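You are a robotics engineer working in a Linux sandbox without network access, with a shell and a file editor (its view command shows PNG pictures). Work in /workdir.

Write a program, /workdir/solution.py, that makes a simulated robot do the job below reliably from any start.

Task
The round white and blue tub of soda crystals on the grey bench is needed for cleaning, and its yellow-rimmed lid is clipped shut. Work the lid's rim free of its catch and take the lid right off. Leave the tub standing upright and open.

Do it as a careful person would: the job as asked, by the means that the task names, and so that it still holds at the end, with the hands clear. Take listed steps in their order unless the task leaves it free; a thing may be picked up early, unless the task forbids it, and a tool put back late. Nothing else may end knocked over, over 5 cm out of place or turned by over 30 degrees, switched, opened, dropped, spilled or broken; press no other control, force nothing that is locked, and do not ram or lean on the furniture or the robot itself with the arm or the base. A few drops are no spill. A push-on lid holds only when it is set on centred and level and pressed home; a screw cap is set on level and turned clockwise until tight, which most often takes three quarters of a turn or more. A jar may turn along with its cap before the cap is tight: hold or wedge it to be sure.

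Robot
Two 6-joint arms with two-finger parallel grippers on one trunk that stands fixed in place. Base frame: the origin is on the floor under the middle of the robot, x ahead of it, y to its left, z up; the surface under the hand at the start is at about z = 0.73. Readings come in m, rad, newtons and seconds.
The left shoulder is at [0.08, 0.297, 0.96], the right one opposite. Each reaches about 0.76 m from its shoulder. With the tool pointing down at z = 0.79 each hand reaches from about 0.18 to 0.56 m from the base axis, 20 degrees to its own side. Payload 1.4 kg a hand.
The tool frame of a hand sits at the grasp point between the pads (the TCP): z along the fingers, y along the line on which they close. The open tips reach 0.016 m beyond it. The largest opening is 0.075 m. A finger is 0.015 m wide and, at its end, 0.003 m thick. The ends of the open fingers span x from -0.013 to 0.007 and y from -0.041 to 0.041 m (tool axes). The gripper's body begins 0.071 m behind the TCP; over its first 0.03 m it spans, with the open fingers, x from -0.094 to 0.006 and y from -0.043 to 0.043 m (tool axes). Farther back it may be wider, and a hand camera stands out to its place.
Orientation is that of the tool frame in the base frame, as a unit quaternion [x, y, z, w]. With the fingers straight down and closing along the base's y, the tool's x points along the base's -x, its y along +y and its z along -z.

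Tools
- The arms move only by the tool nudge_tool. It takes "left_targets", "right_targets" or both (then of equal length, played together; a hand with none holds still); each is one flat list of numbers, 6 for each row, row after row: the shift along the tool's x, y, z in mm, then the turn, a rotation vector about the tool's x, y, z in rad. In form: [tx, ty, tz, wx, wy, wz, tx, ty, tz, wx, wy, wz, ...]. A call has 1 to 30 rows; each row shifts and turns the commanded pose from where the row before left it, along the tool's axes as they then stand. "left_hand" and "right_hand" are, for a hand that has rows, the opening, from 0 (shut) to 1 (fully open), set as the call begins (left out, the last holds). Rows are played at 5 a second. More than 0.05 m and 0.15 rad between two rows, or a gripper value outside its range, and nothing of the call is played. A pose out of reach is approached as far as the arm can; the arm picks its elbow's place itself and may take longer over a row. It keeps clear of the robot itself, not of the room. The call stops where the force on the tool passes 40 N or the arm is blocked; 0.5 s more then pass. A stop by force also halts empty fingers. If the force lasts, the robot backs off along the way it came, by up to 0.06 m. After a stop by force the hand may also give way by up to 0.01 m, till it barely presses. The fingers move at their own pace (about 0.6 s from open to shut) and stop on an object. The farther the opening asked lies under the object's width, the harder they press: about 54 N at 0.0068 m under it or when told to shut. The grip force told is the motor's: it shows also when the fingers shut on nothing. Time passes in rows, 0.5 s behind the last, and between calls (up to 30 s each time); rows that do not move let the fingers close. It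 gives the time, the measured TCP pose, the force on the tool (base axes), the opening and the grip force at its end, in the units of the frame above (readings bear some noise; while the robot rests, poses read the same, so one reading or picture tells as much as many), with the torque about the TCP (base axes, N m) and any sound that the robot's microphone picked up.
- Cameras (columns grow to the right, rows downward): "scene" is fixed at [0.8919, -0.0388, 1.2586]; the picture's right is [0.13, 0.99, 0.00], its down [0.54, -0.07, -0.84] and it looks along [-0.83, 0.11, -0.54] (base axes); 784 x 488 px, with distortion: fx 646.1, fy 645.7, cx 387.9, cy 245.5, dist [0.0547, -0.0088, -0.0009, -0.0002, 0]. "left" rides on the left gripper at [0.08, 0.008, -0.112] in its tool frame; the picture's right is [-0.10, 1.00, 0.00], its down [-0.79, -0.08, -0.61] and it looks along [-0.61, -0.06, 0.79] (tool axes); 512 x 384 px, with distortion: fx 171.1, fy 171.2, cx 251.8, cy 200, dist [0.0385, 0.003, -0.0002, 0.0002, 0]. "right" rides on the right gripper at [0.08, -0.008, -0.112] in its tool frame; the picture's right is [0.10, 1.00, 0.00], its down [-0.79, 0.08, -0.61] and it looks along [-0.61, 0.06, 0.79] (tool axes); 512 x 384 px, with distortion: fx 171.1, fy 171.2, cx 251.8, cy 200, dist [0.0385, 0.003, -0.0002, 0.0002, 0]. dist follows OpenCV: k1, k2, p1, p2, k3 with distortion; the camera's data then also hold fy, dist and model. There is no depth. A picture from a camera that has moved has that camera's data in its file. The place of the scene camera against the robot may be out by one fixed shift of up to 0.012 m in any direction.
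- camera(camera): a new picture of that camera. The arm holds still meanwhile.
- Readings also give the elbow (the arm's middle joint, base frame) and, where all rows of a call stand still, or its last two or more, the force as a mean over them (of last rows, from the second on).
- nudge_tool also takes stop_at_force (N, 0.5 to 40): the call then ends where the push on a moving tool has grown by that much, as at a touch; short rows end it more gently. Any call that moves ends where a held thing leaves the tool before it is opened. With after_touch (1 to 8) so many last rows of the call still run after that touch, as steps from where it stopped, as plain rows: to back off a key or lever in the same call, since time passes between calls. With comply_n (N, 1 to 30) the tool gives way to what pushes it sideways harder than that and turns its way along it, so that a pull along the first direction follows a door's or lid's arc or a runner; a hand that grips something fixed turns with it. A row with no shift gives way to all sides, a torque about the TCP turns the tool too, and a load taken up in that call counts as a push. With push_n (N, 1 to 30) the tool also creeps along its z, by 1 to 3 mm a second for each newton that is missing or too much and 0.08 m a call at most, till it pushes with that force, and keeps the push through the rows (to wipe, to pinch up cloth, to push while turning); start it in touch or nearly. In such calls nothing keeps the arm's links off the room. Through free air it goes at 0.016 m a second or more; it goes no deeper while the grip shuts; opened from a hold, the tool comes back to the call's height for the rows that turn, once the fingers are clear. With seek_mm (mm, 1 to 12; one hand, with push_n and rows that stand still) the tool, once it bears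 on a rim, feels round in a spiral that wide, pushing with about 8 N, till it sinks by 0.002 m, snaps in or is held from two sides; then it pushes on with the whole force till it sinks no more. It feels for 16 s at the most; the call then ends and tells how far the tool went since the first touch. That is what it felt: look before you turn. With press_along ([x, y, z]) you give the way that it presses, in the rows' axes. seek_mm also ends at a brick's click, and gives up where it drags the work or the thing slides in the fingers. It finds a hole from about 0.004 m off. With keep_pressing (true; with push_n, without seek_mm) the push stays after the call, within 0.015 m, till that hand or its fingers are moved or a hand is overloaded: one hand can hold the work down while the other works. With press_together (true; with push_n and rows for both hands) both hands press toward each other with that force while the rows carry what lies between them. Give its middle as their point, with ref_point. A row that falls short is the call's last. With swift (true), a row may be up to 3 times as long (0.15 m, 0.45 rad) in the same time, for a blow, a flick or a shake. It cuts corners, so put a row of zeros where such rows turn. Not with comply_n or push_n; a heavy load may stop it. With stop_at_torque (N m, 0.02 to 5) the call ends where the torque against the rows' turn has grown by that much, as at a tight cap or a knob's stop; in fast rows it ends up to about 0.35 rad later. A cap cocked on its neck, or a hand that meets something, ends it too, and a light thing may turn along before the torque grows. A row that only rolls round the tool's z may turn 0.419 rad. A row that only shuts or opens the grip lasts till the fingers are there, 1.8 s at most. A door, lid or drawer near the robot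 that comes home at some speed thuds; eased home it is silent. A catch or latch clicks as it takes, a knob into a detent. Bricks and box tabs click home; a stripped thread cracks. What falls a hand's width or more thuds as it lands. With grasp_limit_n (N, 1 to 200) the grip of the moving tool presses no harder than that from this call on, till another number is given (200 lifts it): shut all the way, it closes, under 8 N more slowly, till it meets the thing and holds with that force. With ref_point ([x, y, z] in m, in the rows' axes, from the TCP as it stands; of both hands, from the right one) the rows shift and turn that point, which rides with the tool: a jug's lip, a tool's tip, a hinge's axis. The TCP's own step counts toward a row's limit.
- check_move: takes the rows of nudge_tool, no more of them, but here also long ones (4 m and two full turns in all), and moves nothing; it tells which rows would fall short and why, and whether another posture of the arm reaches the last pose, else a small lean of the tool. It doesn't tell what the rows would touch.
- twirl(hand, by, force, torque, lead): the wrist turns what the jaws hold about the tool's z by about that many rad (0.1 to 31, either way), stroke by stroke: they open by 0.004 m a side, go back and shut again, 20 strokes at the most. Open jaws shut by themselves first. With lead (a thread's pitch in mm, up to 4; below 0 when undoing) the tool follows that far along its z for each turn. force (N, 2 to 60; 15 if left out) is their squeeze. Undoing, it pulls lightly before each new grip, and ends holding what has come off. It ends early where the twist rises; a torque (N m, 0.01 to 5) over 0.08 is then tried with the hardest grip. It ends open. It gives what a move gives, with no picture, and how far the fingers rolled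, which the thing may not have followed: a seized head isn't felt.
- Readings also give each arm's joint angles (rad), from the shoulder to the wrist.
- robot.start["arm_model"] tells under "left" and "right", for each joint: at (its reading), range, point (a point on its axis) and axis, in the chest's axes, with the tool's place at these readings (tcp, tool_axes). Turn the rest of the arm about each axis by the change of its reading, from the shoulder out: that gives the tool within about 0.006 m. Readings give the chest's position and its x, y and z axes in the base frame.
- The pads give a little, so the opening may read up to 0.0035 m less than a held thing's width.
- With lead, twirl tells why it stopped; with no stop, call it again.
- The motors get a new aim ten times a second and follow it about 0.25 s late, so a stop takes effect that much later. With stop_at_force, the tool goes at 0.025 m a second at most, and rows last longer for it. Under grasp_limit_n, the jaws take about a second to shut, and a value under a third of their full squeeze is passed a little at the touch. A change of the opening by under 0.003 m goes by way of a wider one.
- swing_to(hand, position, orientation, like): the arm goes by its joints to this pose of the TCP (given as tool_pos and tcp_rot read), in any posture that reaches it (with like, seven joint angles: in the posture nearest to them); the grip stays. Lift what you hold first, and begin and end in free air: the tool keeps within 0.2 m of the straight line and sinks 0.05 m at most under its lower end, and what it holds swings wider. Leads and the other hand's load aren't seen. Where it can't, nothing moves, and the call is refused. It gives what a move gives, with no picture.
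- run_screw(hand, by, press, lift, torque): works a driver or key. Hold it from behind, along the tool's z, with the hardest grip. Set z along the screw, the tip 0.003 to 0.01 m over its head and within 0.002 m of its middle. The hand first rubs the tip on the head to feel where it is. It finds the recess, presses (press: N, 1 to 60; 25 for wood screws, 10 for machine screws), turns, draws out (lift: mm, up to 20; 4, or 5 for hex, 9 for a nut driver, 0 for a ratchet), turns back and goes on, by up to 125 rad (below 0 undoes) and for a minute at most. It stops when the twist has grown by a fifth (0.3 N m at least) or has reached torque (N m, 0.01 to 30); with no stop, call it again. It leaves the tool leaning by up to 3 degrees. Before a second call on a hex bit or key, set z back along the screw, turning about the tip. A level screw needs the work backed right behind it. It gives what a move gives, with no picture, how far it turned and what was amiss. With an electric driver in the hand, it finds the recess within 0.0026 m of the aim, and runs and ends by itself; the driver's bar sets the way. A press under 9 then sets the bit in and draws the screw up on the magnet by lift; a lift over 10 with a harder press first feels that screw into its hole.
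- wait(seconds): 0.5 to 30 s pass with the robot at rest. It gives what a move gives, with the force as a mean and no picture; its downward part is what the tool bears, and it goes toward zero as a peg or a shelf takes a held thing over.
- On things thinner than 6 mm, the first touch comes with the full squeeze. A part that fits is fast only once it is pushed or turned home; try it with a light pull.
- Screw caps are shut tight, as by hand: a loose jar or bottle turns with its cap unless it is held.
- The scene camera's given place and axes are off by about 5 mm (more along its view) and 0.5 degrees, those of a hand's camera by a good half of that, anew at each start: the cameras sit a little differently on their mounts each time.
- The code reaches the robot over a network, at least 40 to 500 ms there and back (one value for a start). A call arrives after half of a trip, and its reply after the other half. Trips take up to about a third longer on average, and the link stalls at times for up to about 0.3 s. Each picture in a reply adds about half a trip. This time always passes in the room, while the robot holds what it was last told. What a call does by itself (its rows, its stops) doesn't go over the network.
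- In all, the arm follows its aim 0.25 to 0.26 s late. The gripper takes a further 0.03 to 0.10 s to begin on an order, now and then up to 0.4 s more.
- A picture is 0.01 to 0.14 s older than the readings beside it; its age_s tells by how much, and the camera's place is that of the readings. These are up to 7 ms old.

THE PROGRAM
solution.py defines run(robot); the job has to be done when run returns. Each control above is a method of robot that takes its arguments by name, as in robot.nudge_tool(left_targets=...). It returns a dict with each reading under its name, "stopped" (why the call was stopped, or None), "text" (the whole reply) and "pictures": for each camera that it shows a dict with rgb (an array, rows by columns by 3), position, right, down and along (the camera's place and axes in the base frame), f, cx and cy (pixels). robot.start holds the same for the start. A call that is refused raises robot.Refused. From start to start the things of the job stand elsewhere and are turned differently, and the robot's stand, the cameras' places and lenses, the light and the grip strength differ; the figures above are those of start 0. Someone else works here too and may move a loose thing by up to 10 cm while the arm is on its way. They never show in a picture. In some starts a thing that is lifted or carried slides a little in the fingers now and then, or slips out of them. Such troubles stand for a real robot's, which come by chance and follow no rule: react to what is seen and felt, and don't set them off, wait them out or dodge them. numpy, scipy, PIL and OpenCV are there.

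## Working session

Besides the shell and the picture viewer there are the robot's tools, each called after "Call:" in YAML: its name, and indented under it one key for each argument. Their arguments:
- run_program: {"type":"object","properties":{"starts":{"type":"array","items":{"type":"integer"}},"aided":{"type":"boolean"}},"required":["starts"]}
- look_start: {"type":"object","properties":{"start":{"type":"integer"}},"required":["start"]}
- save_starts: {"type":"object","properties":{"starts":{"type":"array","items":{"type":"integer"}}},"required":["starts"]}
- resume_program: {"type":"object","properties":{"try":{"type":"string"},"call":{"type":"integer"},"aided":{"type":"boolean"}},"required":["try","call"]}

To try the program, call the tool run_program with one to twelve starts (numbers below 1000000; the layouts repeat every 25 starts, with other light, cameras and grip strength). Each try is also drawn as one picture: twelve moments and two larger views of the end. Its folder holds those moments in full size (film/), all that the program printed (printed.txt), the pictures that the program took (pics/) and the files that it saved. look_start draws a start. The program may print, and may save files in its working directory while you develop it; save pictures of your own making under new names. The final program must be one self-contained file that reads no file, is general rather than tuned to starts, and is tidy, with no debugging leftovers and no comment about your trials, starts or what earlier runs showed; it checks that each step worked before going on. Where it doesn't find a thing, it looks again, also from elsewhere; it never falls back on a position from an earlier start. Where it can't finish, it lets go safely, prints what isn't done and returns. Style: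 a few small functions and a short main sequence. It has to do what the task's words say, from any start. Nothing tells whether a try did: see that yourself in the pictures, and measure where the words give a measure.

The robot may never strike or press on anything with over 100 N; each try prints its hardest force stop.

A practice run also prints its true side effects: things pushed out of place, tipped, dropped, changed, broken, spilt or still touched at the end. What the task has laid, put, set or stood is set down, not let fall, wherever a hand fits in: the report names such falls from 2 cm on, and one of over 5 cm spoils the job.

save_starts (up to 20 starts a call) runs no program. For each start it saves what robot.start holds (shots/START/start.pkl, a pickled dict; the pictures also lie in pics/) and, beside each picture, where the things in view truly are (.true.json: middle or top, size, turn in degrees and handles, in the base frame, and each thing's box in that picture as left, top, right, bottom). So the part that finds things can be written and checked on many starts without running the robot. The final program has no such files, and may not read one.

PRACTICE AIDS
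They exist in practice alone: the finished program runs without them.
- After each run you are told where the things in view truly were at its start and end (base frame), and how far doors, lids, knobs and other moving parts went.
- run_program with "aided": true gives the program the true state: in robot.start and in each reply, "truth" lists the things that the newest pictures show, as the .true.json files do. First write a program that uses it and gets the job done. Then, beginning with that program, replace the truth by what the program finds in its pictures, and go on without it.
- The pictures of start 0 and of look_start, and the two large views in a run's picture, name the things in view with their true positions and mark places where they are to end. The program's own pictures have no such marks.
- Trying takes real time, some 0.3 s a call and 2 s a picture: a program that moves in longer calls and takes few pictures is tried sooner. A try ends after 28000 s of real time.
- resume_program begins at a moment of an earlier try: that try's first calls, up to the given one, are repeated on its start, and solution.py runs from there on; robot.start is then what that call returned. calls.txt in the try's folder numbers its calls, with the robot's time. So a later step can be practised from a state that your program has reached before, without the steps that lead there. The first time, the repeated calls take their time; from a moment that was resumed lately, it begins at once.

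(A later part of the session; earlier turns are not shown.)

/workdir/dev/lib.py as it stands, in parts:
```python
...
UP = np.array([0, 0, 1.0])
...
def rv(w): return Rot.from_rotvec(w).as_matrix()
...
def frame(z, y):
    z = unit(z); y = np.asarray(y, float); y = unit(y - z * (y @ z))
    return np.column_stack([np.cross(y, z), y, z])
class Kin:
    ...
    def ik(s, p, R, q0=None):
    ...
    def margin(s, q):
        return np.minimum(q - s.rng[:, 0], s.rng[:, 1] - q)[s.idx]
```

View /workdir/dev/v.png

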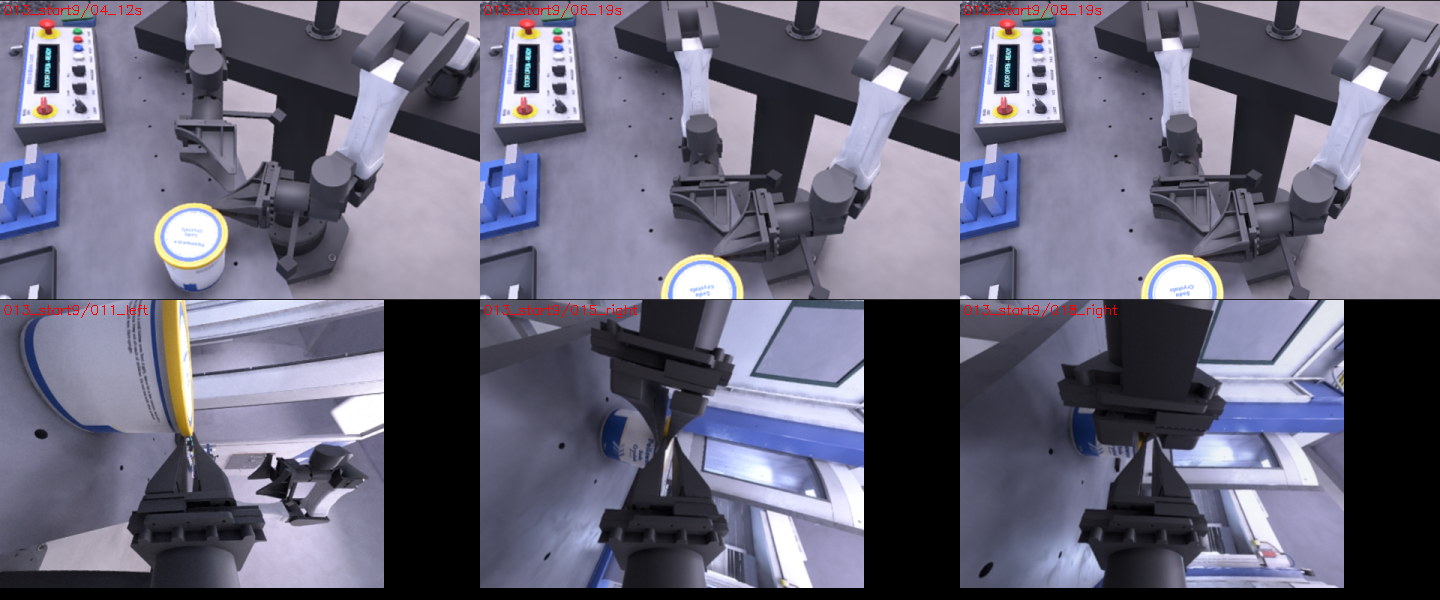

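```bash
cd /workdir; ls; ls dev; cat dev/lib.py; cat dev/vis.py
```

```text
dev
m0.png
m1.png
pics
runs
shots
solution.py
start0
summ.py
summ.txt
z0.png
zoom.py
arm.py
e1.py
e2.py
e3.py
e4.py
e5.py
e6.py
e7.py
e8.py
e9.py
lib.py
mk.sh
mont.py
prof.py
reach.py
stiff.py
tv.py
tv2.py
tv3.py
v.png
v1.png
v2.png
vis.py
import numpy as np, cv2, json, pickle
from scipy.spatial.transform import Rotation as Rot
from scipy.optimize import least_squares
np.set_printoptions(precision=4, suppress=True, linewidth=160)
UP = np.array([0, 0, 1.0])
def unit(v):
    v = np.asarray(v, float); return v / np.linalg.norm(v)
def rv(w): return Rot.from_rotvec(w).as_matrix()
def rvec(R): return Rot.from_matrix(R).as_rotvec()
def frame(z, y):
    z = unit(z); y = np.asarray(y, float); y = unit(y - z * (y @ z))
    return np.column_stack([np.cross(y, z), y, z])
class Kin:
    def __init__(s, start, side):
        m = start['arm_model'][side]
        s.at = np.array(m['at']); s.rng = np.array(m['range'])
        c = np.array(start['chest position'])
        s.pt = np.array(m['point']) + c; s.ax = np.array(m['axis'])
        s.tcp = np.array(m['tcp']) + c
        s.R0 = Rot.from_matrix(np.array(m['tool_axes']).T).as_matrix()
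        s.idx = [0, 1, 3, 4, 5, 6]
    def fk(s, q, jac=False):
        R = np.eye(3); t = np.zeros(3); P = []; A = []
        for i in s.idx:
            P.append(R @ s.pt[i] + t); A.append(R @ s.ax[i])
            Ri = cv2.Rodrigues(unit(s.ax[i]) * (q[i] - s.at[i]))[0]
            t = t + R @ (s.pt[i] - Ri @ s.pt[i]); R = R @ Ri
        p = R @ s.tcp + t
        if jac:
            P = np.array(P); A = np.array(A)
            return p, R @ s.R0, np.vstack([np.cross(A, p - P).T, A.T]), P
        return p, R @ s.R0
    def ik(s, p, R, q0=None):
        q = np.array(s.at if q0 is None else q0, float)
        for it in range(80):
            pp, RR, J, _ = s.fk(q, True)
            e = np.r_[p - pp, 0.2 * cv2.Rodrigues(R @ RR.T)[0].ravel()]
            if np.linalg.norm(e) < 2e-4: break
            J[3:] *= 0.2
            dq = J.T @ np.linalg.solve(J @ J.T + 2e-4 * np.eye(6), e)
            dq *= min(1, 0.4 / np.abs(dq).max())
            q[s.idx] += dq
            q = np.clip(q, s.rng[:, 0], s.rng[:, 1])
        return q, np.linalg.norm(e)
    def margin(s, q):
        return np.minimum(q - s.rng[:, 0], s.rng[:, 1] - q)[s.idx]
LID_R, LID_H, LABEL_R, LID_Z = 0.0578, 0.010, 0.0475, 0.836
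def cam_axes(pic): return np.array([pic['right'], pic['down'], pic['along']], float)
def rays(pic, px):
    K = np.array([[pic['f'], 0, pic['cx']], [0, pic['fy'], pic['cy']], [0, 0, 1]])
    return cv2.undistortPoints(np.asarray(px, float).reshape(-1, 1, 2), K, np.array(pic['dist'], float)).reshape(-1, 2)
def flat(pic, P):
    c = (np.atleast_2d(P) - pic['position']) @ cam_axes(pic).T
    return c[:, :2] / np.maximum(c[:, 2:], 0.01)
def pixels(pic, P):
    x = flat(pic, P); r2 = (x ** 2).sum(1, keepdims=True); k = pic['dist']
    return x * (1 + k[0] * r2 + k[1] * r2 ** 2) * [pic['f'], pic['fy']] + [pic['cx'], pic['cy']]
def circle(c, up, r, n=48):
    a = np.linspace(0, 2 * np.pi, n, endpoint=False)[:, None]
    e = unit(np.cross(up, [0.3, 1, 0]))
    return c + r * (np.cos(a) * e + np.sin(a) * np.cross(up, e))
def yellow_mask(pic):
    rgb = cv2.GaussianBlur(cv2.resize(pic['rgb'], None, fx=2, fy=2, interpolation=cv2.INTER_LINEAR).astype(np.float32), (0, 0), 1.0)
    r, g, b = rgb.transpose(2, 0, 1)
    y = (np.minimum(r, 1.15 * g) - b) / (r + 20)
    strong = (y > 0.25) & (g > 0.62 * r)
    near = cv2.dilate(strong.astype(np.uint8), np.ones((31, 31), np.uint8)) > 0
    need = 0.2 - 0.16 * np.clip((np.minimum(r, g) - 200) / 40, 0, 1)
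    return (near & (y > need) & (g > 0.62 * r)).astype(np.uint8)
def outside(poly, x):
    h = cv2.convexHull(poly.astype(np.float32), returnPoints=False).ravel()
    v = poly[h]; e = np.roll(v, -1, 0) - v
    n = np.column_stack([e[:, 1], -e[:, 0]]) / (np.linalg.norm(e, axis=1, keepdims=True) + 1e-12)
    return (x @ n.T - (n * v).sum(1)).max(1)
def outline(c, up):
    return np.vstack([circle(c - up * LID_H / 2, up, LID_R), circle(c + up * LID_H * 0.3, up, LID_R), circle(c + up * LID_H / 2, up, LID_R - 0.002)])
def fit_lid(pic, edge, c0, up0=UP, lean=0.08, spread=(0.05, 0.05, 0.02)):
    def pose(v): return c0 + v[:3], unit(up0 + v[3] * np.cross(up0, [0, 1, 0]) + v[4] * np.cross(up0, [1, 0, 0]))
    def gaps(v):
        c, up = pose(v)
        d = outside(flat(pic, outline(c, up)), edge)
        if unit(pic['position'] - c) @ up > 0.25:
            l = outside(flat(pic, circle(c + up * LID_H * 0.4, up, LABEL_R)), edge)
            d = np.where(np.abs(l) < np.abs(d), l, d)
        return d * pic['f']
    v = np.zeros(5)
    for scale in (12, 4, 1.2, 0.6):
        def cost(v):
            d = gaps(v) / scale
            return np.r_[d / np.sqrt(1 + d * d) * np.sqrt(60 / len(d)), v[:3] / spread, v[3:] / lean]
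        v = least_squares(cost, v, x_scale=[.01, .01, .01, .1, .1], max_nfev=12, method='lm', ftol=1e-4, xtol=1e-4).x if 0 else least_squares(cost, v, x_scale=[.01, .01, .01, .1, .1], max_nfev=12, ftol=1e-4).x
    c, up = pose(v)
    good = np.abs(gaps(v)) < 1.2
    return c, up, good
def lid_cover(pic, mask, c, up):
    """share of the expected yellow that is yellow; share of label that is not"""
    want = np.zeros_like(mask); 
    def hull(P): return cv2.convexHull(np.clip(pixels(pic, P) * 2 + 0.5, -4000, 4000).round().astype(np.int32))
    cv2.fillConvexPoly(want, hull(outline(c, up)), 1)
    if (pic['position'] - c) @ up > LID_H / 2:
        cv2.fillConvexPoly(want, hull(circle(c + up * LID_H * 0.4, up, LABEL_R)), 0)
    return (want & mask).sum() / max(want.sum(), 1), want
def find_lid(pic, near=None, up0=UP, lean=0.08, zs=0.02):
    mask = yellow_mask(pic)
    n, lab, st, cen = cv2.connectedComponentsWithStats(cv2.dilate(mask, np.ones((15, 15), np.uint8)))
    best = None
    for i in np.argsort(-st[1:, 4])[:5] + 1:
        m = mask * (lab == i).astype(np.uint8)
        if m.sum() < 150: continue
        px = np.vstack(cv2.findContours(m, cv2.RETR_LIST, cv2.CHAIN_APPROX_NONE)[0]).reshape(-1, 2)
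        px = px[(px > 1).all(1) & (px < np.array(m.shape[::-1]) - 2).all(1)]
        if len(px) < 40: continue
        edge = rays(pic, (px[::max(1, len(px) // 300)] - 0.5) / 2)
        D = np.column_stack([edge, np.ones(len(edge))]) @ cam_axes(pic); D /= np.linalg.norm(D, axis=1, keepdims=True)
        a, b = np.unravel_index(np.argmin(D @ D.T), (len(D),) * 2)
        mid = unit(D[a] + D[b]); dist = LID_R / np.linalg.norm(D[a] - D[b]) * 2
        starts = [pic['position'] + mid * dist]
        if near is not None: starts.append(near)
        elif mid[2] < -0.2: starts.append(pic['position'] + mid * (LID_Z - pic['position'][2]) / mid[2])
        for c0 in starts:
            if (np.linalg.norm(c0 - near) > 0.16 if near is not None else abs(c0[2] - LID_Z) > 0.08): continue
            c, up, good = fit_lid(pic, edge, c0, up0, lean, (0.05, 0.05, 0.05))
            cover, want = lid_cover(pic, mask, c, up)
            score = cover * good.mean()
            if best is None or score > best[2]: best = (c, up, score, cover)
    return best
def draw_lid(pic, c, up, s=2):
    im = cv2.resize(pic['rgb'][:, :, ::-1], None, fx=s, fy=s, interpolation=cv2.INTER_CUBIC)
    for P in (outline(c, up), circle(c + up * LID_H * .4, up, LABEL_R)):
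        cv2.polylines(im, [cv2.convexHull(((pixels(pic, P) * s + (s - 1) / 2) * 16).clip(-1e6, 1e6).astype(np.int32))], True, (0, 0, 255), 1, cv2.LINE_AA, 4)
    return im
def load_pic(f):
    p = json.load(open(f[:-4] + '.json')); p = {k: np.array(v) if isinstance(v, list) else v for k, v in p.items()}
    p['rgb'] = cv2.imread(f)[:, :, ::-1].copy(); return p
```

```bash
cd /workdir; cat dev/arm.py; cat dev/e9.py; cat dev/mk.sh
```

```text
class Bot:
    def __init__(s, robot):
        s.r = robot; s.last = robot.start; s.kin = {k: Kin(START0 if 'arm_model' not in robot.start else robot.start, k) for k in ('left', 'right')}
        s.cmd = {k: s.pose(k) for k in ('left', 'right')}
        s.truth = robot.start.get('truth'); s.log = []; s.notes = []
    def pose(s, k):
        return np.array(s.last[k + '_tool_pos']), Rot.from_quat(s.last[k + '_tcp_rot']).as_matrix()
    def take(s, rep):
        if 'left_tool_pos' in rep: s.last = rep
        s.notes += [l for l in rep['text'].split('\n') if not l.startswith(('left_', 'right_', 'chest', 'clock', 'taken', 'stops so far')) and 'picture' not in l and 'joints allow' not in l]
        if rep.get('truth'): s.truth = rep['truth']
        return rep
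    def rows(s, k, p, R, step=0.03, turn=0.12, n=None):
        p0, R0 = s.cmd[k]; w = rvec(R0.T @ R)
        n = n or int(max(1, np.ceil(np.linalg.norm(p - p0) / step), np.ceil(np.linalg.norm(w) / turn)))
        out = []
        for i in range(n):
            Ri = R0 @ rv(w * i / n)
            out.append(list(Ri.T @ (p - p0) / n * 1000) + list(w / n))
        return out
    def go(s, k, p, R=None, grip=None, step=0.03, turn=0.12, still=0, n=None, **kw):
        R = s.cmd[k][1] if R is None else R
        rows = s.rows(k, np.array(p), R, step, turn, n) + [[0] * 6] * still
        for i in range(0, len(rows), 30):
            a = {k + '_targets': [float(x) for r in rows[i:i + 30] for x in r]}
            if grip is not None: a[k + '_hand'] = grip
            rep = s.take(s.r.nudge_tool(**a, **kw))
            if rep['stopped']: break
        s.cmd[k] = (np.array(p), R) if not rep['stopped'] else s.pose(k)
        return rep
    def by(s, k, d, **kw):
        return s.go(k, s.cmd[k][0] + np.array(d), **kw)
    def settle(s, k, p, R, n=2, gain=0.8):
        for i in range(n):
            pm, Rm = s.pose(k)
            s.go(k, s.cmd[k][0] + gain * (p - pm), rv(gain * rvec(R @ Rm.T)) @ s.cmd[k][1])
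    def swing(s, k, p, R):
        q, e = s.kin[k].ik(p, R)
        rep = s.take(s.r.swing_to(hand=k, position=[float(x) for x in p], orientation=[float(x) for x in Rot.from_matrix(R).as_quat()]))
        s.cmd[k] = (np.array(p), R)
        return rep
    def cam(s, c):
        rep = s.take(s.r.camera(camera=c)); return rep['pictures'][c]
    def thing(s, name):
        t = s.truth['things'] if isinstance(s.truth, dict) else s.truth
        m = [x for x in t if x['name'] == name]
        return m[0] if m else None
    def show(s, tag, *ks):
        s.log.append((tag, dict(s.cmd), {k: v for k, v in s.last.items() if k != 'pictures'})); pickle.dump(s.log, open('log.pkl', 'wb'))
        o = f"[{tag}] t={s.last['clock']:.1f} stop={s.last['stopped']}"
        for k in ks:
            p, R = s.pose(k)
            q = np.array(s.last[k + '_joint angles']); dq = (s.kin[k].ik(*s.cmd[k], q)[0] - q)[s.kin[k].idx]
            o += f"\n   {k[0]} p={p} dq={dq.round(2)} F={s.last[k+'_force']} w={s.last[k+'_grip_width']}"
        for n in ('soda crystals tub', 'lid'):
            t = s.thing(n) if s.truth else None
            if t: o += f"{chr(10) if n != 'lid' else ''}   {n[-3:]} {t['centre']} yaw {t['yaw']} tilt {t['tilt']}"
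        snd = s.notes; s.notes = []
        print(o, *snd)
    def loaded(s, k, p, R, F, M=(0, 0, 0)):
        """command that holds pose p,R while the tool exerts F, M"""
        q, e = s.kin[k].ik(p, R, s.last[k + '_joint angles'])
        J = s.kin[k].fk(q, True)[2]
        p0, R0 = s.kin[k].fk(q)
        q = q.copy(); q[s.kin[k].idx] += J.T @ np.r_[F, M] / KP
        p1, R1 = s.kin[k].fk(q)
        return p + p1 - p0, R1 @ R0.T @ R
KP = np.array([80, 80, 80, 10, 10, 10.])
BASE = {'left': np.array([.06, .3, 0]), 'right': np.array([.06, -.3, 0])}
def toward(k, c): return unit((c - BASE[k]) * [1, 1, 0])
def both(b, tg, step=.015, turn=.1, still=0, n=None, **kw):
    n = n or max(len(b.rows(k, *t, step, turn)) for k, t in tg.items())
    a = {k + '_targets': [float(x) for r in b.rows(k, *t, n=n) + [[0] * 6] * still for x in r] for k, t in tg.items()}
    rep = b.take(b.r.nudge_tool(**a, **kw))
    for k in tg: b.cmd[k] = tg[k] if not rep['stopped'] else b.pose(k)
    return rep
def pinch(b, k, c, u, pitch=0.0, roll=None):
    R = rv(np.cross(UP, u) * pitch) @ frame(u, (UP if k == 'left' else -UP) * (roll or 1))
    b.swing(k, c - u * .12 + UP * .04, rv(np.cross(UP, u) * max(0, 0.25 - pitch)) @ R)
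    b.go(k, c - u * .1 + UP * .025, R, grip=0.5)
    cl, up, sc, cv = find_lid(b.cam(k), near=c); print('seen', (cl - c) * 1000, up, sc)
    R = rv(np.cross(UP, up)) @ R; u = rv(np.cross(UP, up)) @ u
    p = cl - u * .085 - R[:, 2] * .0
    b.go(k, p, R); b.settle(k, p, R, n=1)
    cl, up, sc, cv = find_lid(b.cam(k), near=cl, up0=up, lean=.02); print('seen', (cl - c) * 1000, up, sc)
    b.by(k, cl - u * .048 - R[:, 2] * .012 - b.pose(k)[0], step=.005)
    b.by(k, [0, 0, 0], grip=0, still=4); b.cam(k); b.show('pinch', k)
def press_pose(b, h, c, pitch, off):
    uh = toward(h, c); a = np.radians(pitch); z = uh * np.cos(a) - UP * np.sin(a)
    R = frame(z, np.cross(UP, uh)); p = c + off + UP * .005 - z * .014
    b.swing(h, p + UP * .06, R); b.by(h, [0, 0, 0], grip=0)
    cl, up, sc, cv = find_lid(b.cam(h), near=c); print('seen', (cl - c) * 1000, up, sc)
    p = p + cl - c
    b.go(h, p + UP * .01, R); b.settle(h, p + UP * .005, R, n=1)
    return p, R
def play(b, paths, **kw):
    a = {}
    for k, path in paths.items():
        p0, R0 = b.cmd[k]; rows = []
        for p, R in path:
            rows += list(R0.T @ (p - p0) * 1000) + list(rvec(R0.T @ R)); p0, R0 = p, R
        a[k + '_targets'] = [float(x) for x in rows]
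    rep = b.take(b.r.nudge_tool(**a, **kw))
    for k in paths: b.cmd[k] = paths[k][-1] if not rep['stopped'] else b.pose(k)
    return rep
def chord(b, h, c, uh, pitch=35, depth=0.075, extra=.006):
    a = np.radians(pitch); z = uh * np.cos(a) - UP * np.sin(a)
    R = frame(z, np.cross(UP, uh))
    b.swing(h, c - uh * .11 + UP * .04, R)
    b.go(h, c - uh * .10 + UP * .03, R, grip=1)
    cl, up, sc, cv = find_lid(b.cam(h), near=c); print('seen', (cl - c) * 1000, up, sc)
    T = rv(np.cross(UP, up)); R = T @ R; uh = T @ uh
    p = cl - up * depth - uh * .055 - R[:, 2] * .016
    b.go(h, p - uh * .02, R); b.settle(h, p, R, n=2)
    b.cam(h); b.show('pre', h)
    b.by(h, uh * (.055 - .033 + extra), step=.005); b.cam(h); b.show('in', h)
def head(deg): return np.array([np.cos(np.radians(deg)), np.sin(np.radians(deg)), 0])
def level_to(b, k, c, n, u, dz, pitch=0., grip=.5, r=.054, over=.004, roll=1):
    """bring the fingertips to the wall at radial direction n (pointing inward), tool heading u, dz from lid middle"""
    R = rv(np.cross(UP, u) * pitch) @ frame(u, (UP if k == 'left' else -UP) * roll)
    b.swing(k, c - n * .1 - u * .03 + UP * .04, rv(np.cross(UP, u) * max(0, 0.25 - pitch)) @ R)
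    b.go(k, c - n * .09 - u * .02 + UP * .025, R, grip=grip)
    cl, up, sc, cv = find_lid(b.cam(k), near=c); print('seen', (cl - c) * 1000, up, sc)
    T = rv(np.cross(UP, up)); R = T @ R; u = T @ u; n = T @ n
    def aim(): return cl - n * r + up * dz - R[:, 2] * .013 - R[:, 0] * (.005 if R[:, 0] @ n > .3 else -.008 if R[:, 0] @ n < -.3 else 0)
    b.go(k, aim() - n * .02, R); b.settle(k, aim() - n * .02, R, n=1)
    cl, up, sc, cv = find_lid(b.cam(k), near=cl, up0=up, lean=.02); print('seen', (cl - c) * 1000, up, sc)
    b.by(k, aim() + n * over - b.pose(k)[0], step=.005)
    return up, n
def run(robot):
    b = Bot(robot)
    c = np.array(b.thing('lid')['centre'])
    k, h = 'left', 'right'
    b.by(h, [-0.05, 0.12 * np.sign(BASE[h][1]), 0.05])
    n = head(-15)
    level_to(b, k, c, n, head(-75), 0)
    b.by(k, [0, 0, 0], grip=0, still=4); b.cam(k); b.show('pinch', k)
    pl, Rl = b.pose(k)
    c = np.array(b.thing('lid')['centre'])
    level_to(b, h, c, n, head(28), -.035, grip=0, r=.052, over=0, pitch=.15, roll=-1)
    b.cam(h); b.cam(k); b.cam('scene'); b.show('wall', k, h)
    pr, Rr = b.pose(h)
    d = head(-10)
    for Fm, P in ((7, 6), (11, 10), (15, 14), (19, 18)):
        s = np.r_[np.linspace(0, 1, 15)[1:], np.linspace(1, 0, 15)[1:]]
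        play(b, {k: [b.loaded(k, pl, Rl, (UP * Fm - d * P) * x) for x in s], h: [b.loaded(h, pr, Rr, (d * P - UP * max(0, Fm - 6)) * x) for x in s]})
        b.cam(k); b.show(f'F{Fm}', k, h)
        if b.last['stopped']: break
    b.cam('scene')
#!/bin/bash
cd /workdir/dev; cat lib.py vis.py arm.py "$@" > ../solution.py
```

```bash
cd /workdir; ls runs; cat start0/pics/000_scene.json | head -50; cat shots/0/pics/000_scene.true.json | head -80; ls runs/013*; cat runs/013*/printed.txt | tail -30
```

```text
002_start1
004_start6
005_start6
006_start6
007_start6
008_start10
009_start10
010_start10
011_start10
012_start12
013_start9
{"position": [0.8919, -0.0388, 1.2586], "right": [0.1302, 0.9915, 0.0], "down": [0.536, -0.0704, -0.8413], "along": [-0.8341, 0.1095, -0.5406], "f": 646.1, "cx": 387.9, "cy": 245.5, "fy": 645.7, "dist": [0.0547, -0.0088, -0.0009, -0.0002, 0], "model": "radial", "age_s": 0.098}{"time_s": 0.0, "things": [{"name": "soda crystals tub", "centre": [0.454, 0.066, 0.784], "size": [0.11, 0.11, 0.107], "yaw": -94.0, "tilt": 0, "foot_top_z": [0.73, 0.837], "box": [375, 402, 488, 492]}, {"name": "lid", "centre": [0.454, 0.066, 0.836], "size": [0.118, 0.118, 0.01], "yaw": -94.0, "tilt": 0, "foot_top_z": [0.831, 0.841], "box": [369, 332, 496, 430]}, {"name": "chip brush", "centre": [0.557, 0.15, 0.738], "size": [0.22, 0.051, 0.017], "yaw": -86.0, "tilt": 0, "foot_top_z": [0.73, 0.747], "handles": [[0.553, 0.214, 0.738]]}, {"name": "milled heart", "centre": [0.578, -0.056, 0.743], "size": [0.052, 0.02, 0.068], "yaw": -86.0, "tilt": 92, "foot_top_z": [0.732, 0.755]}, {"name": "milled heart", "centre": [0.578, -0.122, 0.743], "size": [0.052, 0.02, 0.068], "yaw": -93.0, "tilt": 92, "foot_top_z": [0.732, 0.755]}, {"name": "parts tray", "centre": [0.577, -0.12, 0.739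], "size": [0.2, 0.11, 0.018], "yaw": -89.0, "tilt": 0, "foot_top_z": [0.73, 0.748]}]}calls.txt
film
film.png
log.pkl
pics
printed.txt
solution.py
seen [-17.6118  -3.9286  19.7324] [-0.0503  0.0287  0.9983] 0.4740749963721835
seen [-17.2503  -4.5206  19.4422] [-0.0515  0.0268  0.9983] 0.4667932453385321
[pinch] t=10.4 stop=None
   l p=[0.5106 0.0432 0.8523] dq=[ 0.07  0.21 -0.08 -0.02  0.09  0.13] F=[-2.1, 0.8, 2.0] w=0.0084
   tub [0.592, 0.022, 0.784] yaw -68.0 tilt 0   lid [0.592, 0.022, 0.836] yaw -68.0 tilt 0 right hand out of reach, approached as far as the arm can: row 5 (row 5: joint 4 at its end (1 is at the shoulder); short by 0.029 m and 0.0 rad) left hand out of reach, approached as far as the arm can: row 1 (row 1: joint 4 at its end (1 is at the shoulder); short by 0.016 m and 0.052 rad) left hand out of reach, approached as far as the arm can: row 1 (row 1: joint 4 at its end (1 is at the shoulder); short by 0.014 m and 0.07 rad)
seen [ 4.7695 49.8219  5.6247] [-0.0349 -0.04    0.9986] 0.01267668930664021
seen [ 4.2378 49.6129  3.746 ] [-0.0346 -0.0398  0.9986] 0.004098323740553589
[wall] t=19.1 stop=None
   l p=[0.5633 0.1058 0.8537] dq=[ 0.16  0.21 -0.06 -0.03 -0.12  0.14] F=[8.3, 11.5, -0.4] w=0.0085
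   r p=[0.5289 0.0965 0.8521] dq=[ 0.    0.08 -0.    0.37 -0.02 -0.11] F=[-15.6, -12.7, 16.1] w=0.0083
   tub [0.65, 0.113, 0.784] yaw -51.0 tilt 0   lid [0.65, 0.113, 0.836] yaw -51.0 tilt 0
Traceback (most recent call last):
  File "solution.py", line 280, in run
    play(b, {k: [b.loaded(k, pl, Rl, (UP * Fm - d * P) * x) for x in s], h: [b.loaded(h, pr, Rr, (d * P - UP * max(0, Fm - 6)) * x) for x in s]})
    ~~~~^^^^^^^^^^^^^^^^^^^^^^^^^^^^^^^^^^^^^^^^^^^^^^^^^^^^^^^^^^^^^^^^^^^^^^^^^^^^^^^^^^^^^^^^^^^^^^^^^^^^^^^^^^^^^^^^^^^^^^^^^^^^^^^^^^^^^^^^^
  File "solution.py", line 237, in play
    rep = b.take(b.r.nudge_tool(**a, **kw))
                 ~~~~~~~~~~~~~~^^^^^^^^^^^
Refused: row 1 steps farther than a row can; nothing moved
```

View /workdir/start0/pics/000_scene.png

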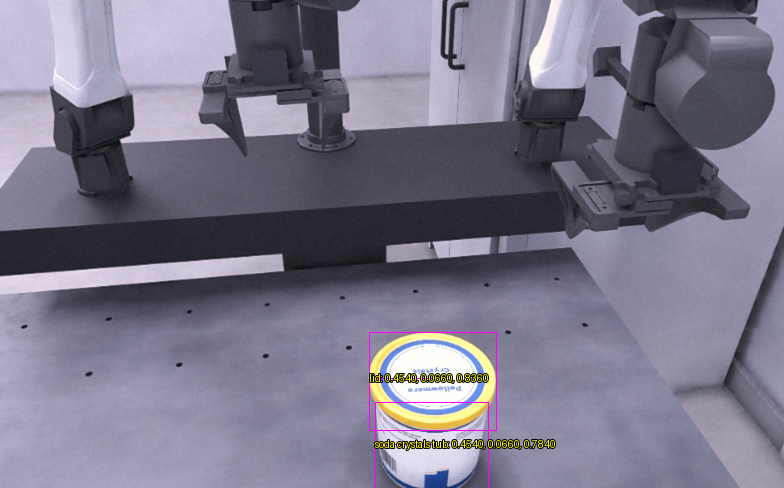

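```bash
cd /workdir; ls runs/011_start10/pics runs/011_start10/film runs/013_start9/pics; cat runs/013_start9/calls.txt | cut -c1-150; python3 - <<'E'
import pickle
s=pickle.load(open('shots/0/start.pkl','rb'))
print(s['arm_model']['left'])
print(s['text'])
E
```

```text
runs/011_start10/film:
00_0s.png
01_0s.png
02_7s.png
03_7s.png
04_18s.png
05_18s.png
06_24s.png
07_24s.png
08_25s.png
09_25s.png
10_25s.png
11_25s.png

runs/011_start10/pics:
000_left.json
000_left.png
000_right.json
000_right.png
000_scene.json
000_scene.png
004_left.json
004_left.png
009_left.json
009_left.png
011_left.json
011_left.png
014_left.json
014_left.png
016_left.json
016_left.png
018_left.json
018_left.png
021_left.json
021_left.png
022_scene.json
022_scene.png

runs/013_start9/pics:
000_left.json
000_left.png
000_right.json
000_right.png
000_scene.json
000_scene.png
004_left.json
004_left.png
008_left.json
008_left.png
011_left.json
011_left.png
015_right.json
015_right.png
018_right.json
018_right.png
021_right.json
021_right.png
022_left.json
022_left.png
023_scene.json
023_scene.png
1 1.6 s nudge_tool
2 3.3 s swing_to
3 4.5 s nudge_tool
4 4.5 s camera
5 5.6 s nudge_tool
6 6.4 s nudge_tool
7 6.5 s camera
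8 8.4 s nudge_tool
9 10.4 s nudge_tool
10 10.5 s camera
11 12.3 s swing_to
12 13.6 s nudge_tool
13 13.8 s camera
14 15.1 s nudge_tool
15 16.1 s nudge_tool
16 16.1 s camera
17 19.1 s nudge_tool
18 19.1 s camera
19 19.3 s camera
20 19.4 s camera
{'at': [0.14539, 0.38397, 0.0, 1.48877, 1.26309, 1.5776, 0.14573], 'range': [[-2.58309, 3.01942], [-1.53589, 2.05949], [0.0, 0.0], [0.03491, 3.05433], [-1.53589, 1.53589], [0.03491, 3.10669], [-2.05949, 2.05949]], 'point': [[0.06, 0.3, -0.0409], [0.0798, 0.2971, 0.0], [0.0798, 0.2971, 0.0], [0.1776, 0.2828, 0.2448], [0.4267, 0.2463, 0.2292], [0.4663, 0.2405, 0.1554], [0.4274, 0.2465, 0.1199]], 'axis': [[0.0, 0.0, -1.0], [0.1448, 0.9895, 0.0], [0.0, 0.0, 0.0], [0.1448, 0.9895, 0.0], [0.1448, 0.9895, 0.0], [0.9894, -0.1448, 0.0057], [-0.0067, -0.0059, 1.0]], 'slides': [False, False, False, False, False, False, False], 'tcp': [0.3843, 0.2472, -0.0114], 'tool_axes': [[-1.0, -0.0004, -0.0067], [-0.0004, 1.0, 0.0059], [0.0067, 0.0059, -1.0]]}
clock: 0.0
left_tool_pos: [0.3843, 0.2469, 0.9486]
left_tcp_rot: [0.0, 1.0, 0.003, 0.003]
left_force: [-0.4, 0.6, 0.4]
left_moment: [0.06, -0.01, 0.01]
left_grip_width: 0.075
left_grasp_force: 0.1
left_joint angles: [0.145, 0.384, 0.0, 1.489, 1.264, 1.578, 0.145]
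left_elbow: [0.1782, 0.2831, 1.205]
right_tool_pos: [0.2665, -0.0629, 1.0006]
right_tcp_rot: [-0.002, 1.0, -0.003, 0.003]
right_force: [0.0, -0.7, -0.1]
right_moment: [0.01, 0.01, -0.01]
right_grip_width: 0.075
right_grasp_force: 0.1
right_joint angles: [0.763, 0.284, 0.0, 1.415, 1.44, 1.58, 0.759]
right_elbow: [0.128, -0.2349, 1.213]
chest position: [-0.0, -0.0002, 0.9599]
chest axes: [[1.0, -0.0002, 0.0], [0.0002, 1.0, 0.0], [0.0, 0.0, 1.0]]
```

View /workdir/runs/011_start10/film.png

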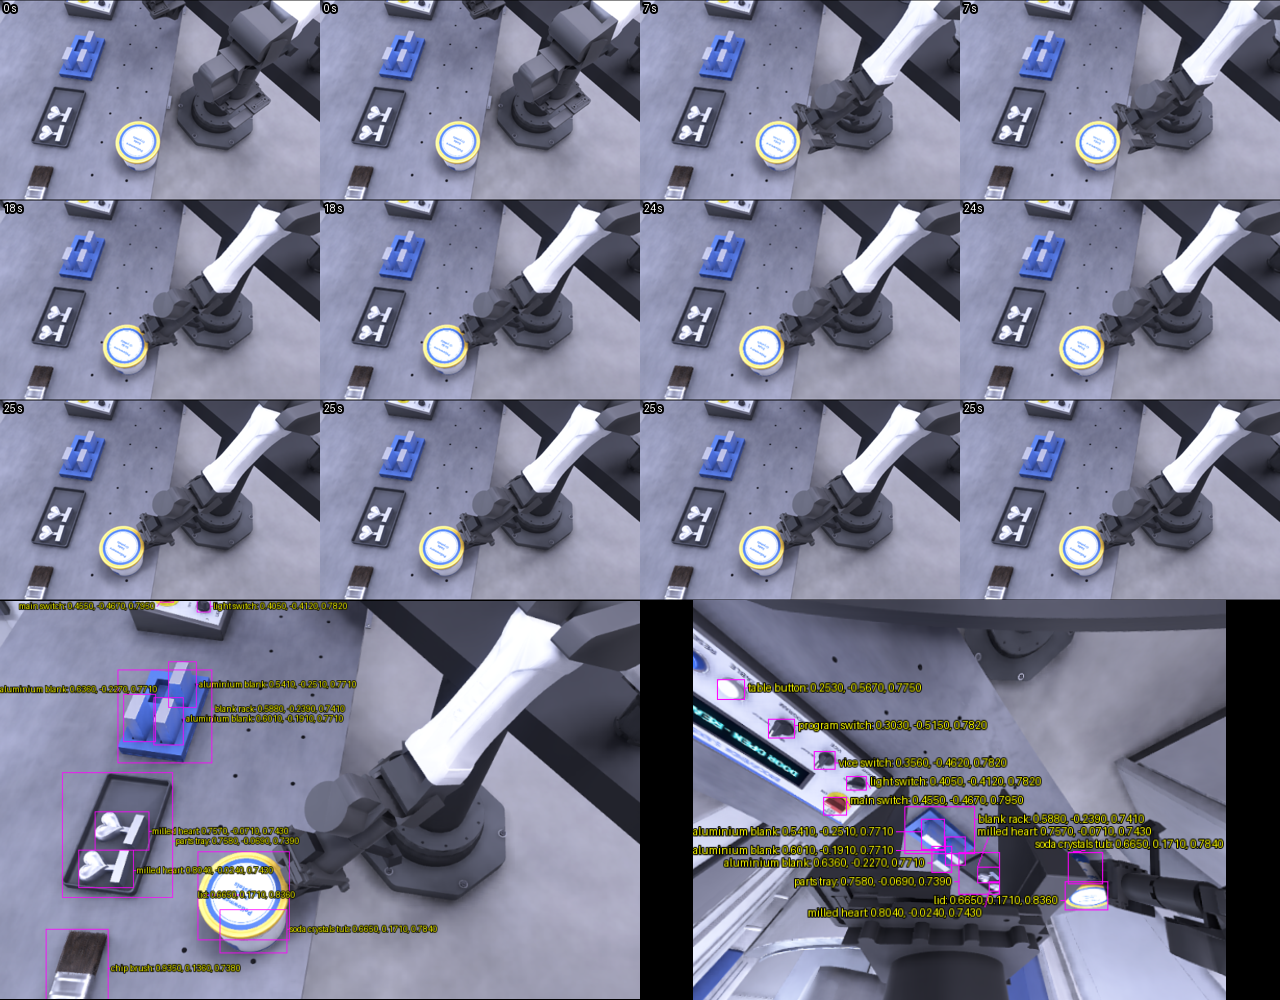

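```bash
cd /workdir/dev; cat mont.py; python3 - <<'E'
import cv2,numpy as np
a=cv2.imread('../start0/pics/000_scene.png')
A=cv2.resize(a[20:180,180:380],None,fx=4,fy=4,interpolation=cv2.INTER_CUBIC)
B=cv2.resize(a[100:260,540:760],None,fx=4,fy=4,interpolation=cv2.INTER_CUBIC)
g=lambda x:(255*(x/255.)**.6).astype(np.uint8)
cv2.imwrite('v.png',g(np.hstack([A,B])))
E
python3 mont.py v1.png 2 1.5 ../runs/013_start9/pics/008_left.png ../runs/013_start9/pics/011_left.png ../runs/010_start10/pics/0{04,11}_left.png 2>&1 | tail -1; ls ../runs/010_start10/pics
```

```text
import sys,cv2,numpy as np,glob
# mont.py out cols scale [crop x0,y0,x1,y1] files...
out,cols,sc=sys.argv[1],int(sys.argv[2]),float(sys.argv[3]); a=sys.argv[4:]; crop=None
if ',' in a[0] and not a[0].endswith('png'): crop=list(map(int,a[0].split(','))); a=a[1:]
ims=[]
for f in a:
    im=cv2.imread(f)
    if crop: im=im[crop[1]:crop[3],crop[0]:crop[2]]
    im=cv2.resize(im,None,fx=sc,fy=sc,interpolation=cv2.INTER_CUBIC if sc>1 else cv2.INTER_AREA)
    cv2.putText(im,'/'.join(f.split('/')[-3::2])[:-4],(3,14),0,0.45,(0,0,255),1); ims.append(im)
h=max(i.shape[0] for i in ims); w=max(i.shape[1] for i in ims)
ims=[cv2.copyMakeBorder(i,0,h-i.shape[0],0,w-i.shape[1],0) for i in ims]
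while len(ims)%cols: ims.append(np.zeros_like(ims[0]))
cv2.imwrite(out,np.vstack([np.hstack(ims[i:i+cols]) for i in range(0,len(ims),cols)]))

000_left.json
000_left.png
000_right.json
000_right.png
000_scene.json
000_scene.png
004_right.json
004_right.png
008_right.json
008_right.png
012_right.json
012_right.png
016_left.json
016_left.png
022_right.json
022_right.png
026_right.json
026_right.png
030_right.json
030_right.png
034_right.json
034_right.png
035_scene.json
035_scene.png
```

View /workdir/dev/v.png

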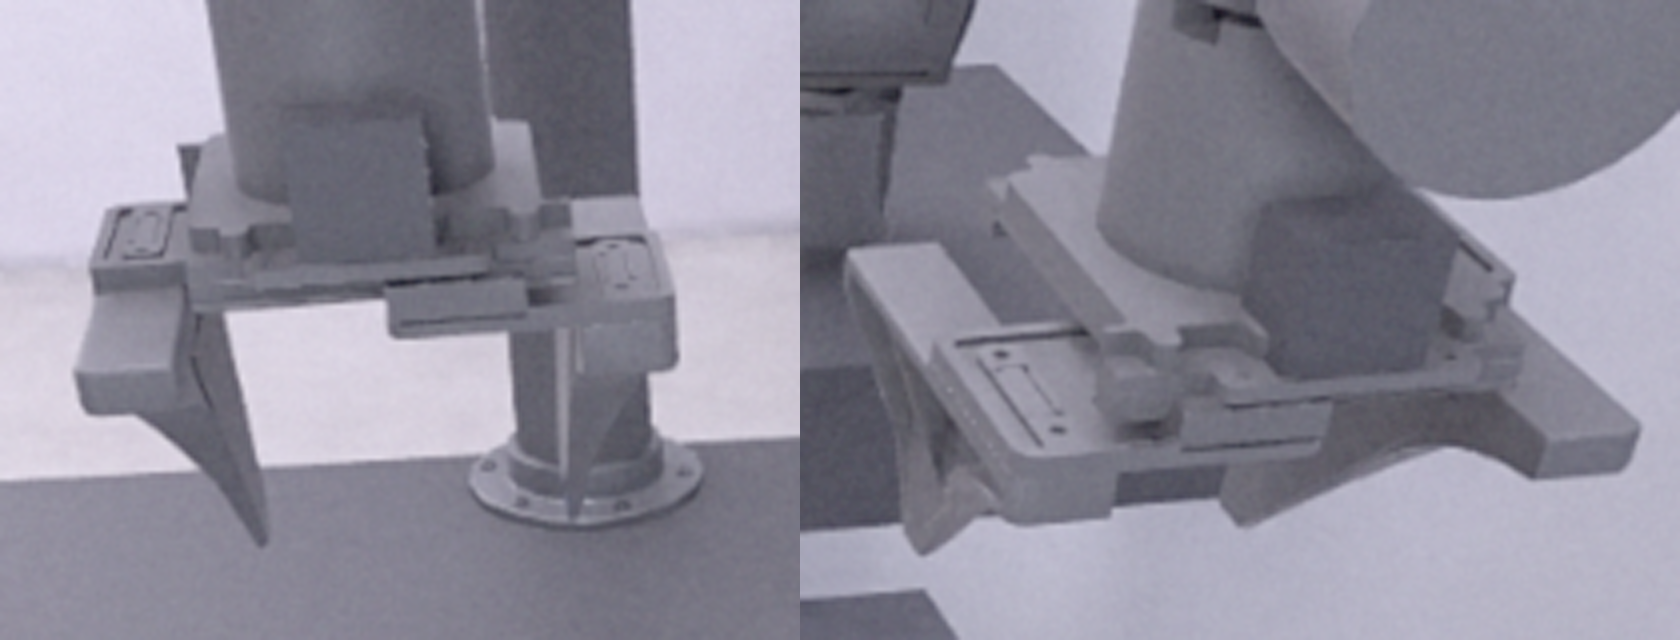

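```bash
cd /workdir/dev; cat > reach2.py <<'E'
exec(open('lib.py').read())
S=pickle.load(open('../shots/0/start.pkl','rb'))
K={k:Kin(S,k) for k in('left','right')}
XY=[(.454,.066),(.615,.047),(.667,-.081),(.578,-.129),(.611,.055),(.576,-.045),(.643,.011),(.552,-.095),(.642,.013),(.588,.024),(.624,.184),(.556,-.004),(.702,.1),(.643,.126),(.635,.003),(.523,.088),(.496,.03),(.569,.019),(.581,-.021),(.555,.12),(.692,.061),(.611,.083),(.404,.008),(.553,.067),(.658,-.146)]
def head(deg): return np.array([np.cos(np.radians(deg)), np.sin(np.radians(deg)), 0])
def ok(k,p,R):
    q0=np.array([0,.8,0,1.2,-.5,1.57,0.]); q0[0]=-np.arctan2(p[1]-(.3 if k=='left' else -.3),p[0]-.06)
    q,e=K[k].ik(p,R,q0); return e<1e-3 and K[k].margin(q).min()>.02
if __name__=='__main__':
  for i in (0,22,16,7,9,1,10,12,24):
    c=np.r_[XY[i],.836]
    for k,sg in(('left',-1),('right',1)):
      for roll in(1,-1):
        o=''
        for hd in range(0,121,10):
            u=head(sg*hd); best='  .'
            for pu in(20,15,10,5,0,-5,-10,-20):
                R=rv(np.cross(UP,u)*np.radians(-pu))@frame(u,UP*roll*-sg)
                if ok(k,c-u*.054-UP*.012-R[:,2]*.016,R): best='%3d'%pu;break
            o+=best+' '
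        print('%2d %5s %2d'%(i,k,roll),o)
E
echo "            $(for h in $(seq 0 10 120); do printf '%3d ' $h; done)"; time python3 reach2.py
```

```text
              0  10  20  30  40  50  60  70  80  90 100 110 120 
 0  left  1 -10 -20 -20   .   . -20 -20 -10  -5   .   .   .   . 
 0  left -1 -20 -20   .   . -20 -20 -10  -5  -5  -5 -20   .   . 
 0 right  1   0  -5  -5 -10 -20 -20 -20 -10 -10  -5   0   .   . 
 0 right -1  -5 -10 -20 -20 -20 -20 -10  -5   0   0   0   .   . 
22  left  1  -5 -10 -20 -20   .   .   . -20 -10  -5   .   .   . 
22  left -1 -10 -20   .   .   . -20 -20 -10  -5  -5  -5 -20   . 
22 right  1  -5 -10 -20 -20 -20   . -20 -20 -10  -5   .   .   . 
22 right -1 -10 -20 -20   .   . -20 -20 -10  -5  -5  -5 -20   . 
16  left  1  -5 -10 -20 -20 -20 -20 -20 -10  -5   .   .   .   . 
16  left -1 -20 -20 -20 -20 -20 -10  -5  -5   0   0 -20   .   . 
16 right  1   0  -5 -10 -20 -20 -20 -20 -10  -5  -5   .   .   . 
16 right -1 -10 -10 -20 -20 -20 -10  -5  -5   0   0  -5   .   . 
 7  left  1  10   5   0   0  -5  -5  -5   0   0   0   0   .   . 
 7  left -1   0  -5  -5  -5  -5   0   0   5  10   5   .   .   . 
 7 right  1 -10 -10 -20 -20 -20 -20 -10  -5   .   .   .   .   . 
 7 right -1 -20 -20 -20 -20 -10  -5   0   0   0   .   .   .   . 
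 9  left  1   0  -5  -5 -10 -10 -10  -5   0   0   0   .   .   . 
 9  left -1  -5 -10 -10 -10  -5   0   0   5   5   0   .   .   . 
 9 right  1   5   0  -5  -5  -5  -5  -5   0   0   0   .   .   . 
 9 right -1  -5  -5  -5  -5  -5   0   5   5  10   0   .   .   . 
 1  left  1   0  -5  -5 -10 -10  -5  -5   0   0   .   .   .   . 
 1  left -1  -5 -10 -10  -5  -5   0   5   5   5   .   .   .   . 
 1 right  1  10   5   0   0   0   0   0   5   5   5   .   .   . 
 1 right -1   0   0   0   0   0   5  10  15   5   .   .   .   . 
10  left  1 -10 -10 -10 -10 -10  -5   0   0   .   .   .   .   . 
10  left -1 -10 -10 -10  -5   0   0   5   0   .   .   .   .   . 
10 right  1   .   5  15  20  20  20  20  20  15   5   .   .   . 
10 right -1  15  20  20  20  20  20  15   5   .   .   .   .   . 
12  left  1  10   5   0   0   0   5   5   5   5   .   .   .   . 
12  left -1   0   0   5   5  10  20  10   .   .   .   .   .   . 
12 right  1   .  10  20  20  20  20  20  15   0   .   .   .   . 
12 right -1  20  20  20  20  20  15   0   .   .   .   .   .   . 
24  left  1   .  10  20  20  20  20  20  20  10   0   .   .   . 
24  left -1  15  20  20  20  20  20  10  -5   .   .   .   .   . 
24 right  1   0  -5  -5  -5  -5   0   0   0   .   .   .   .   . 
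24 right -1  -5  -5  -5   0   0   5  10   5   .   .   .   .   . 
real	0m31.757s
user	0m31.820s
sys	0m0.056s
```

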